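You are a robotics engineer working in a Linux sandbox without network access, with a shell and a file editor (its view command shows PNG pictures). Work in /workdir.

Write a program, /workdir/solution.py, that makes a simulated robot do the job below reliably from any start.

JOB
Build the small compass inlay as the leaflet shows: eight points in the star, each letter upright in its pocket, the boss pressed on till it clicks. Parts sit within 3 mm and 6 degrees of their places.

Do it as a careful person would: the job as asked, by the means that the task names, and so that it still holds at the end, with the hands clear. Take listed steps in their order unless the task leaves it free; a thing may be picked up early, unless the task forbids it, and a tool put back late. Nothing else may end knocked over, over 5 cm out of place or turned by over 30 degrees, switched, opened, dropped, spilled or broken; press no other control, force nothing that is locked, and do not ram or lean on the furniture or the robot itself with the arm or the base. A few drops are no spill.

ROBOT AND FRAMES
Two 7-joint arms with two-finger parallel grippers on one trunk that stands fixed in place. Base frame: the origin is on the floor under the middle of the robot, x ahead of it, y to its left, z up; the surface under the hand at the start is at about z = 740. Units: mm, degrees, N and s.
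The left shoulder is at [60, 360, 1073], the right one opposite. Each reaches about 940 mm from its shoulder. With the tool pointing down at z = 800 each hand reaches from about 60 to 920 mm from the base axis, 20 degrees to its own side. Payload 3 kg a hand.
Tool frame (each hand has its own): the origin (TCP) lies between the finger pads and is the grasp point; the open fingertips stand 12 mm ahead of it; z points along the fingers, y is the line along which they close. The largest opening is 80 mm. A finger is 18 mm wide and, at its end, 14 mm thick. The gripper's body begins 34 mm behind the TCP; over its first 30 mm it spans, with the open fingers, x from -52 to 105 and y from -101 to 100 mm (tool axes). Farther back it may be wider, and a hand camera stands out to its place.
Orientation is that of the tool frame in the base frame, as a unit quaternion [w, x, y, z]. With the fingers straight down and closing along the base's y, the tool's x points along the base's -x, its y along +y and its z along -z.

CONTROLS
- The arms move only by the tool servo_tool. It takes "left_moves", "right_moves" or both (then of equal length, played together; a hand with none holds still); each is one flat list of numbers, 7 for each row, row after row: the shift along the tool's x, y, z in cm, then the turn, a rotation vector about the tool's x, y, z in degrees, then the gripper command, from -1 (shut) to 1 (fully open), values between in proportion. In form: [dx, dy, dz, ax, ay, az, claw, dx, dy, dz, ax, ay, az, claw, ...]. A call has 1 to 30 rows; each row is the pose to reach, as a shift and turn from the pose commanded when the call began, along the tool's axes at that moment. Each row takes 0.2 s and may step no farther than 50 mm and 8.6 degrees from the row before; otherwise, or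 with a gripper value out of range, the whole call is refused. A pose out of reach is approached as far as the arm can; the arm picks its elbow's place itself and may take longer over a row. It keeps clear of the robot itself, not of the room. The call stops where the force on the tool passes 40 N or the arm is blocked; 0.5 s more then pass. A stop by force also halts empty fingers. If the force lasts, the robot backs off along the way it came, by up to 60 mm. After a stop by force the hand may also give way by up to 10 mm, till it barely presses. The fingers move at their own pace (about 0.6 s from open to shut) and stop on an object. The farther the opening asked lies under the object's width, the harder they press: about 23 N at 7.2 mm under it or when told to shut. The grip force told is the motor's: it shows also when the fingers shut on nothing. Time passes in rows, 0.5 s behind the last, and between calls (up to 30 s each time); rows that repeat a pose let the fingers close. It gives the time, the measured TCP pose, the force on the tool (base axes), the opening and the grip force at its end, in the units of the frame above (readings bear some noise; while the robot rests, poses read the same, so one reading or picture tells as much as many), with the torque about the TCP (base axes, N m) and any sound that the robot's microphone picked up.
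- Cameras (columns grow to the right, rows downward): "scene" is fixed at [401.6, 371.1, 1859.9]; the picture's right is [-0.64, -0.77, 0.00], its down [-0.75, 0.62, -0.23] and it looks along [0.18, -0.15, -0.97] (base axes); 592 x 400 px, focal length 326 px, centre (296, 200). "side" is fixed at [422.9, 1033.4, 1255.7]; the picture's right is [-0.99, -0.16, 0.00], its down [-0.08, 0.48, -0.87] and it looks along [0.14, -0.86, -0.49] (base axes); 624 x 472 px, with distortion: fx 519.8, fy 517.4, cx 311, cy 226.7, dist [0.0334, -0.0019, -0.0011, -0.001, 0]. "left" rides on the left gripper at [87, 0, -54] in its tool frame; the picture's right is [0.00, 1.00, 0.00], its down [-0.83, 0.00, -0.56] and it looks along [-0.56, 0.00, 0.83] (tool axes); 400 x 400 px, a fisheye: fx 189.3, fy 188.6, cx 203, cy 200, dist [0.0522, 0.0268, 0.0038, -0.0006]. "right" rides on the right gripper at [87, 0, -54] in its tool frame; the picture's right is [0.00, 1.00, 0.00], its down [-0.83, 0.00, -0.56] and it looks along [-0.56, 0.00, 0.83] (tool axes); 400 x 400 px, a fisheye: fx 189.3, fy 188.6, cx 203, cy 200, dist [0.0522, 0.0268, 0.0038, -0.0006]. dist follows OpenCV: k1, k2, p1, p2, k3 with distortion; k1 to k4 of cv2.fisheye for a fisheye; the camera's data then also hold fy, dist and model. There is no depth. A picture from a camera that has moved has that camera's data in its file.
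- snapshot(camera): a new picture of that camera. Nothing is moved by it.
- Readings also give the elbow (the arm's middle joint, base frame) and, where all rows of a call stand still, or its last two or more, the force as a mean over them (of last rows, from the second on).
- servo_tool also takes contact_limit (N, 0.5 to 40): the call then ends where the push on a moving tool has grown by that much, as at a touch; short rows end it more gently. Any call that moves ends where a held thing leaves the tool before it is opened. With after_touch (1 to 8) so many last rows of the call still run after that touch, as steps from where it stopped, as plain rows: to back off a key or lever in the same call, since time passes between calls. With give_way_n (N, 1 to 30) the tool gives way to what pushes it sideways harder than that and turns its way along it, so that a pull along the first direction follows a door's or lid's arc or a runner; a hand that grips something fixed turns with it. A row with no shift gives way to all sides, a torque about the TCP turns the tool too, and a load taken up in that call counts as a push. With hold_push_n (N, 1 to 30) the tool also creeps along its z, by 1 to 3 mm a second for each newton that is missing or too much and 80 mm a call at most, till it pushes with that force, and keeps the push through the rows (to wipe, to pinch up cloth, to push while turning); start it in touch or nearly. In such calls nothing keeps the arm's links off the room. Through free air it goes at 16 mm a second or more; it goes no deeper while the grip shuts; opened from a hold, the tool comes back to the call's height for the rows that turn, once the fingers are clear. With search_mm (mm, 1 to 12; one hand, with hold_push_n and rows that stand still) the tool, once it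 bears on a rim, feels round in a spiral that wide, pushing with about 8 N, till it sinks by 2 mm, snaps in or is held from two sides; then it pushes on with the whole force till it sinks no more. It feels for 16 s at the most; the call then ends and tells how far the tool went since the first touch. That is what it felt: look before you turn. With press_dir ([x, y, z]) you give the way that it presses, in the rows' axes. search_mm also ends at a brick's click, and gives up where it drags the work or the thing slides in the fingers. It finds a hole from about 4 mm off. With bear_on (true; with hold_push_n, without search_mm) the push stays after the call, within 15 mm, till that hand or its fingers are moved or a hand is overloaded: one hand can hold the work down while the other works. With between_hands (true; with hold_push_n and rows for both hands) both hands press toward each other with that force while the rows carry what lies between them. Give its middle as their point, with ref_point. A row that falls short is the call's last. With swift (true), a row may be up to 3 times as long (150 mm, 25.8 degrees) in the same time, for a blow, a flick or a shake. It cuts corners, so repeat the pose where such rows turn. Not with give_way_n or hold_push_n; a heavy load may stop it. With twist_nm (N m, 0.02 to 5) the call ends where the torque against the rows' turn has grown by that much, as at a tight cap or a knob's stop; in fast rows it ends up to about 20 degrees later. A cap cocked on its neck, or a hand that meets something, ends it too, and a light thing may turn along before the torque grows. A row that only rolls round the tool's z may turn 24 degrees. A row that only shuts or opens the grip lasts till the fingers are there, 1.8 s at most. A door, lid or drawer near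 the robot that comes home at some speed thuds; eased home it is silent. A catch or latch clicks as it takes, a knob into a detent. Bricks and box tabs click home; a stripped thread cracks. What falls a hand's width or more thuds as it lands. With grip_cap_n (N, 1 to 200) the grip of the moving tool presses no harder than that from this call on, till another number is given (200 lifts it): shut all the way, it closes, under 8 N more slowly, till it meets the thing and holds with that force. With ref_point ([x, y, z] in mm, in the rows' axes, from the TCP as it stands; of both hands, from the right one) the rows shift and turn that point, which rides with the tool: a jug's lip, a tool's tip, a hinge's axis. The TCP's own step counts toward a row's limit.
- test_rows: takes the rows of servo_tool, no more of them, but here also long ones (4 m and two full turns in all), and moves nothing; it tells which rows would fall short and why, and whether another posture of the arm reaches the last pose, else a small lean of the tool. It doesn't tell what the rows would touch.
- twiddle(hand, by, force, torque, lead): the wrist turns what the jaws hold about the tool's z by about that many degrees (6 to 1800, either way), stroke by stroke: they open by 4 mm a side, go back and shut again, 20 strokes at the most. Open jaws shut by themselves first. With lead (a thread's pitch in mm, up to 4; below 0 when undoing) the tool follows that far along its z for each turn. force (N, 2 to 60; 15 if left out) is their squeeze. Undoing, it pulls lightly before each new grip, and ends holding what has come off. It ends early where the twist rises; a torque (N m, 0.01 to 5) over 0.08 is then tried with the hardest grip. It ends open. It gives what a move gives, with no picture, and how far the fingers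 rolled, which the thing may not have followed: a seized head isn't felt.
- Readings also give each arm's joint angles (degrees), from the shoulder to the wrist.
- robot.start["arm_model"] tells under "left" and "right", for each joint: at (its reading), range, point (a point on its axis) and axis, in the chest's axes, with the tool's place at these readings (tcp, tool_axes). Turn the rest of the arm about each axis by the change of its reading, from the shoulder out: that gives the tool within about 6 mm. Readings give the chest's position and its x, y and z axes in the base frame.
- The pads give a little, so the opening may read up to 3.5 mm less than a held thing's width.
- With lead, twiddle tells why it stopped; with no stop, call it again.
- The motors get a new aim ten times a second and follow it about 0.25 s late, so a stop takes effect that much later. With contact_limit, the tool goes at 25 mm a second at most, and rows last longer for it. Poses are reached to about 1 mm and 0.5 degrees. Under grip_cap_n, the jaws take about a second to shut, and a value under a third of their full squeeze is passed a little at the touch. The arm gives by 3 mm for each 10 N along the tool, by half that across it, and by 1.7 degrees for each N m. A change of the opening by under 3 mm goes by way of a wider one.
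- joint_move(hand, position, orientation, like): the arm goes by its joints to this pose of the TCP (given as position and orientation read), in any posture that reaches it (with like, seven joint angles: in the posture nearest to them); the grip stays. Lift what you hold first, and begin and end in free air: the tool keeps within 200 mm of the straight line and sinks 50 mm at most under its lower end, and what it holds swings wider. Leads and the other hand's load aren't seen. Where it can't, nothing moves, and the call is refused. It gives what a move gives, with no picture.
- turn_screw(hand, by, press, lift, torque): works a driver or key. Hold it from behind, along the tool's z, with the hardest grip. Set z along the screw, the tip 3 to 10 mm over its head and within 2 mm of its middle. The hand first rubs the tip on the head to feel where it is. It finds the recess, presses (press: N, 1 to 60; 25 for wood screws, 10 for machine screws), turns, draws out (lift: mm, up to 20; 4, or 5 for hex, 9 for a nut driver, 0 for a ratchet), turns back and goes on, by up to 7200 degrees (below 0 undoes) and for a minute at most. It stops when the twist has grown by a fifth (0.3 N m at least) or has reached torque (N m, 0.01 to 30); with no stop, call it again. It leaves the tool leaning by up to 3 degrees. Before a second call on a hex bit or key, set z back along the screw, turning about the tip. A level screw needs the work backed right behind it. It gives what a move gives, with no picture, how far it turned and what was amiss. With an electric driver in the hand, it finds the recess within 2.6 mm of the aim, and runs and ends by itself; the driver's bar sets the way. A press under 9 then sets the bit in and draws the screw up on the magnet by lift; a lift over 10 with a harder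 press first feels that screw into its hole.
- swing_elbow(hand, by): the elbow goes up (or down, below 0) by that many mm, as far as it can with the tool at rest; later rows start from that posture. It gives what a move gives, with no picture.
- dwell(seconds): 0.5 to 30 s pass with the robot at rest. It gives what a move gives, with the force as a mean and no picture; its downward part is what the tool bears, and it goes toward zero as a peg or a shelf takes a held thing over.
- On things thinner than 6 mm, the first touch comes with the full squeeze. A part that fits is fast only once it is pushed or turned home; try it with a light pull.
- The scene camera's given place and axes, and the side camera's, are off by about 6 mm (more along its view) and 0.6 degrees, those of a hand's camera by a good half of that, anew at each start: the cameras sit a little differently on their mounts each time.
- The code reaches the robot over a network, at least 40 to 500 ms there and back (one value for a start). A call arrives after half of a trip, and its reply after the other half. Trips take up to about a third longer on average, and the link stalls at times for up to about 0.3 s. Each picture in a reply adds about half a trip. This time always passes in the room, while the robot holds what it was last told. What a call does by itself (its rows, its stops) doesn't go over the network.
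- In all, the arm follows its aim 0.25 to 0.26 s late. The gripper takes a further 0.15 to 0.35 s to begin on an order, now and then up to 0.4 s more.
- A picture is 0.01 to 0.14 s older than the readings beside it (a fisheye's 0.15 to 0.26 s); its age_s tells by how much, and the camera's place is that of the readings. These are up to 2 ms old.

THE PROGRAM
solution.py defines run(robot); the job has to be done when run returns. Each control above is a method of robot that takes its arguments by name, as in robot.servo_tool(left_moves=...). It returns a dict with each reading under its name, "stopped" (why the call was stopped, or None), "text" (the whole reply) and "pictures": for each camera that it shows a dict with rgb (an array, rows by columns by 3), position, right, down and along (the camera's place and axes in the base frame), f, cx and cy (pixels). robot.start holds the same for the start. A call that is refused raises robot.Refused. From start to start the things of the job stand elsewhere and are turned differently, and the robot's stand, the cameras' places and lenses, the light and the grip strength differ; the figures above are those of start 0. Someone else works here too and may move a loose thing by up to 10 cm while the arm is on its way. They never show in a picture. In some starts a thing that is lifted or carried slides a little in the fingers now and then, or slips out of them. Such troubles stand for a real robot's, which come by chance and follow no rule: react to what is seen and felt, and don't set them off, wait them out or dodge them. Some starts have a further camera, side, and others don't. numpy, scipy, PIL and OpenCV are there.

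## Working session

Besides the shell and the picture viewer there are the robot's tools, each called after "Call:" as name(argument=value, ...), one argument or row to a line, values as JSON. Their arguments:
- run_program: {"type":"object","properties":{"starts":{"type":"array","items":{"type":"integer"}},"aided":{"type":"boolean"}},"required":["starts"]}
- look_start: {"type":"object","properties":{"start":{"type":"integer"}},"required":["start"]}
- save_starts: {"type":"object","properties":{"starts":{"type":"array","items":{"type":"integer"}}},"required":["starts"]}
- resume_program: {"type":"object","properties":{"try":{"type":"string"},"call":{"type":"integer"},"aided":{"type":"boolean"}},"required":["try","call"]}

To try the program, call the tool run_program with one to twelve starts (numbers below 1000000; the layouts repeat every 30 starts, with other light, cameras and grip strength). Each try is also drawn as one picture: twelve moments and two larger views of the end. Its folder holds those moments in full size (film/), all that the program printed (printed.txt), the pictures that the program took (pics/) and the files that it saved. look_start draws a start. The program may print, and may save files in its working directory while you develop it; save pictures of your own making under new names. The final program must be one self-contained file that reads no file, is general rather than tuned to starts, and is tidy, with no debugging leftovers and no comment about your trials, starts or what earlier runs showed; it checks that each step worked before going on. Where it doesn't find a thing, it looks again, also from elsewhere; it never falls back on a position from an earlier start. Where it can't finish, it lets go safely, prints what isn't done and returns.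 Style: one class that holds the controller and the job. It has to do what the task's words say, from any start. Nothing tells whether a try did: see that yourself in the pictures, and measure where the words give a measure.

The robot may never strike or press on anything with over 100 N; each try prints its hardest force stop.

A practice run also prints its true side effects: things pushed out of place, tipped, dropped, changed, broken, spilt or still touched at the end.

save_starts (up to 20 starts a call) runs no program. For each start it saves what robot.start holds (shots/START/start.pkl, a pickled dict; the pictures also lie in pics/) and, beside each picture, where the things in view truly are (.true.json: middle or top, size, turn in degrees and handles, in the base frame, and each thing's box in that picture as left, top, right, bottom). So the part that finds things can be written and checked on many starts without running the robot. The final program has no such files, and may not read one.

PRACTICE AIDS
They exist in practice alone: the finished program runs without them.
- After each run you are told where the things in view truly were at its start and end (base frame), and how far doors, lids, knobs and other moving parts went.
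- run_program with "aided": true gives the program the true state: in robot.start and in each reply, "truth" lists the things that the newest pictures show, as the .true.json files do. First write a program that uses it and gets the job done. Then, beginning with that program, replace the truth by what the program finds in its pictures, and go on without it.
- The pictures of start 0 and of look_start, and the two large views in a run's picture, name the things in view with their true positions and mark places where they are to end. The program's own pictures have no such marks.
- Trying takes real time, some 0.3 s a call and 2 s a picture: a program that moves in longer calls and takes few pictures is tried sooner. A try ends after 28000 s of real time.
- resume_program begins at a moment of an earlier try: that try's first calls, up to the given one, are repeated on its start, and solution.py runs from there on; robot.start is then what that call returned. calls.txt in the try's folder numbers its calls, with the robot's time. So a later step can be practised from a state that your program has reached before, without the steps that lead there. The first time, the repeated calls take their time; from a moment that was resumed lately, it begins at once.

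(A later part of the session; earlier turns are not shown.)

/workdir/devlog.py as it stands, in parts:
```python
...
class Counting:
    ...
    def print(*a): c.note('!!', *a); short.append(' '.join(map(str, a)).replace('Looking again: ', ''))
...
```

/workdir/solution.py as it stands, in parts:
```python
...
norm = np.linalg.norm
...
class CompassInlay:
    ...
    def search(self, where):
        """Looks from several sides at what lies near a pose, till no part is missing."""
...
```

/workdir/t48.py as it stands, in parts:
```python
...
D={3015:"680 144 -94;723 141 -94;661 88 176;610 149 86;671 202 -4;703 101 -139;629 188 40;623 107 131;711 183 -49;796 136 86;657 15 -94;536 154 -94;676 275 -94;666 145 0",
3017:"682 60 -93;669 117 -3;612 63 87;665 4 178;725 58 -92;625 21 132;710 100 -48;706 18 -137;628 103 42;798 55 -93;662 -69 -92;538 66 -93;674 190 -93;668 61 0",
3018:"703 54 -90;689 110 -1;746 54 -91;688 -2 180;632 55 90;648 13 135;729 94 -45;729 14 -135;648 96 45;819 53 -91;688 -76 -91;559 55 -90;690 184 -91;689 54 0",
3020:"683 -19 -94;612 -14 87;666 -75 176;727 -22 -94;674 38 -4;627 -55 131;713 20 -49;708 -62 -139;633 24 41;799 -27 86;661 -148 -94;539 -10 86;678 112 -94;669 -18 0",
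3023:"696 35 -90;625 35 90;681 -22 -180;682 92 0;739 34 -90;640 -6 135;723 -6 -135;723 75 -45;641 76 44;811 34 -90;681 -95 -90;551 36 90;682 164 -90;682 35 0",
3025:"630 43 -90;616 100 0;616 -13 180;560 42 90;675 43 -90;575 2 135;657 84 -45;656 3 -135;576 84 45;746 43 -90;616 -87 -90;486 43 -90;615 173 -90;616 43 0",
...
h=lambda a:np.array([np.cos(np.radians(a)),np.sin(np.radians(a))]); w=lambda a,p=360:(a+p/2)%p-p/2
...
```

View /workdir/v/m.png

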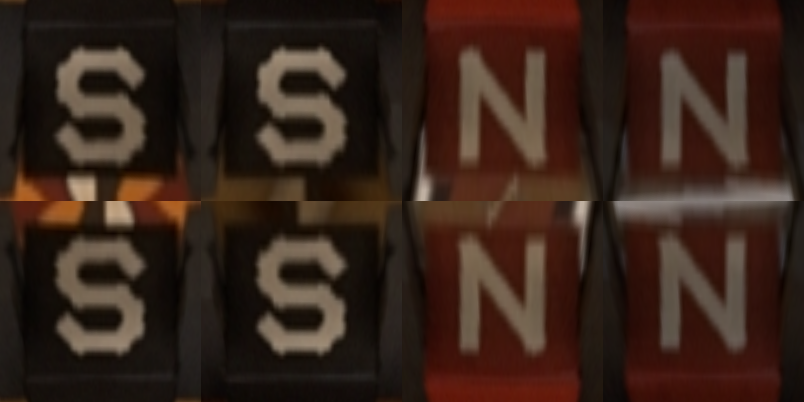

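View /workdir/runs/037_start3026/film.png

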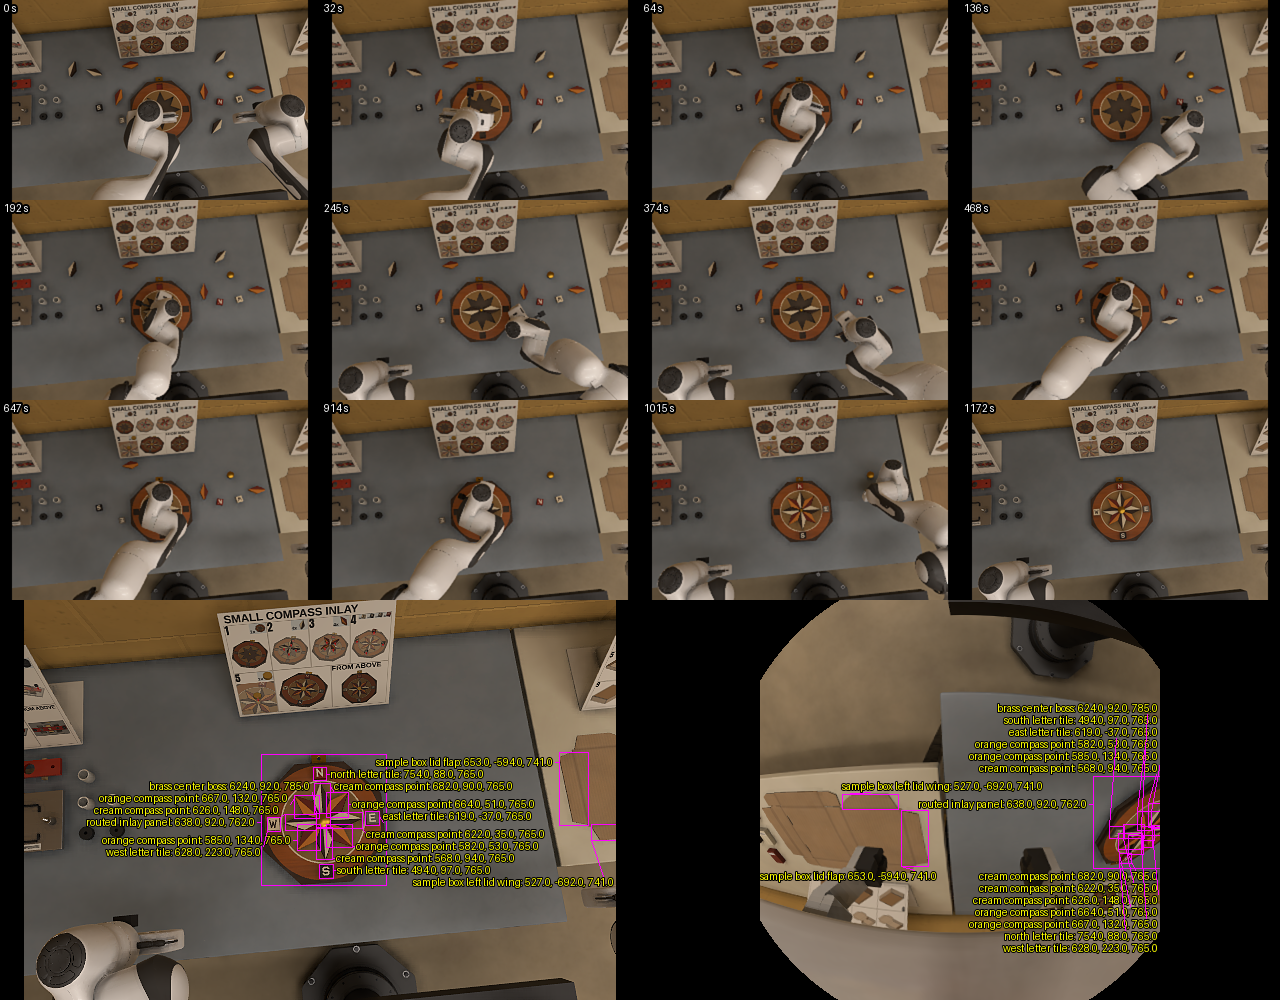

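```bash
cd /workdir; cat >> t48.py <<'E'
print('radial / sideways offsets, panel pose fitted to the four letters and the boss')
R={'cream':[],'orange':[]}
for s,t in D.items():
    A=np.array([r.split() for r in t.split(';')],float); c=A[9:14,:2].mean(0)
    a=np.mean([A[0,2]+w(np.degrees(np.arctan2(*(r[:2]-c)[::-1]))-90+90*q-A[0,2]) for q,r in enumerate(A[9:13])])
    for i,r in enumerate(A[1:9]):
        k=round(w(r[2]-a)/45); d=r[:2]-c; R['cream' if i<4 else 'orange'].append((d@h(a+90+45*k)-57.75,d@h(a+180+45*k)))
for k,v in R.items(): v=np.array(v); print(k,'mean',v.mean(0).round(2),'min',v.min(0).round(1),'max',v.max(0).round(1),'worst',np.linalg.norm(v,axis=1).max().round(1))
E
python t48.py | tail -3; grep -h "meas" runs/02[5-8]*/notes.txt runs/034*/notes.txt | python -c "
import sys,re,numpy as np
v=[list(map(float,re.search(r'meas [^[]*\[([^]]*)\]',l).group(1).split())) for l in sys.stdin if 'point' in l and 'NONE' not in l and 'AMISS' not in l]
v=np.array(v); print(len(v),v.mean(0).round(2),np.percentile(np.hypot(v[:,0],v[:,1]),[50,95,100]).round(2))"; ls start0 start0/pics; md5sum solution.py runs/037_*/solution.py | cut -c1-32 | sort | uniq -c
```

```text
radial / sideways offsets, panel pose fitted to the four letters and the boss
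cream mean [-0.97  0.03] min [-2.3 -1.1] max [1.4 1.5] worst 2.3
orange mean [-0.09  0.02] min [-2.2 -1. ] max [1.1 1. ] worst 2.2
669 [-0.13  0.27 -0.28] [1.04 1.92 2.25]
start0:
pics

start0/pics:
000_left.json
000_left.png
000_right.json
000_right.png
000_scene.json
000_scene.png
000_side.json
000_side.png
     11 29573ed0df117dfcbcbfa96df9c3d21e
```

View /workdir/start0/pics/000_scene.png

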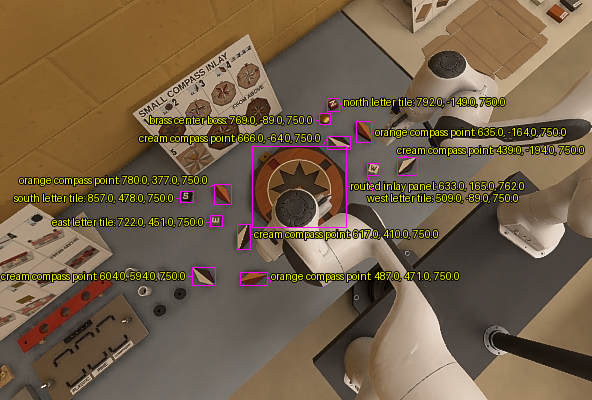

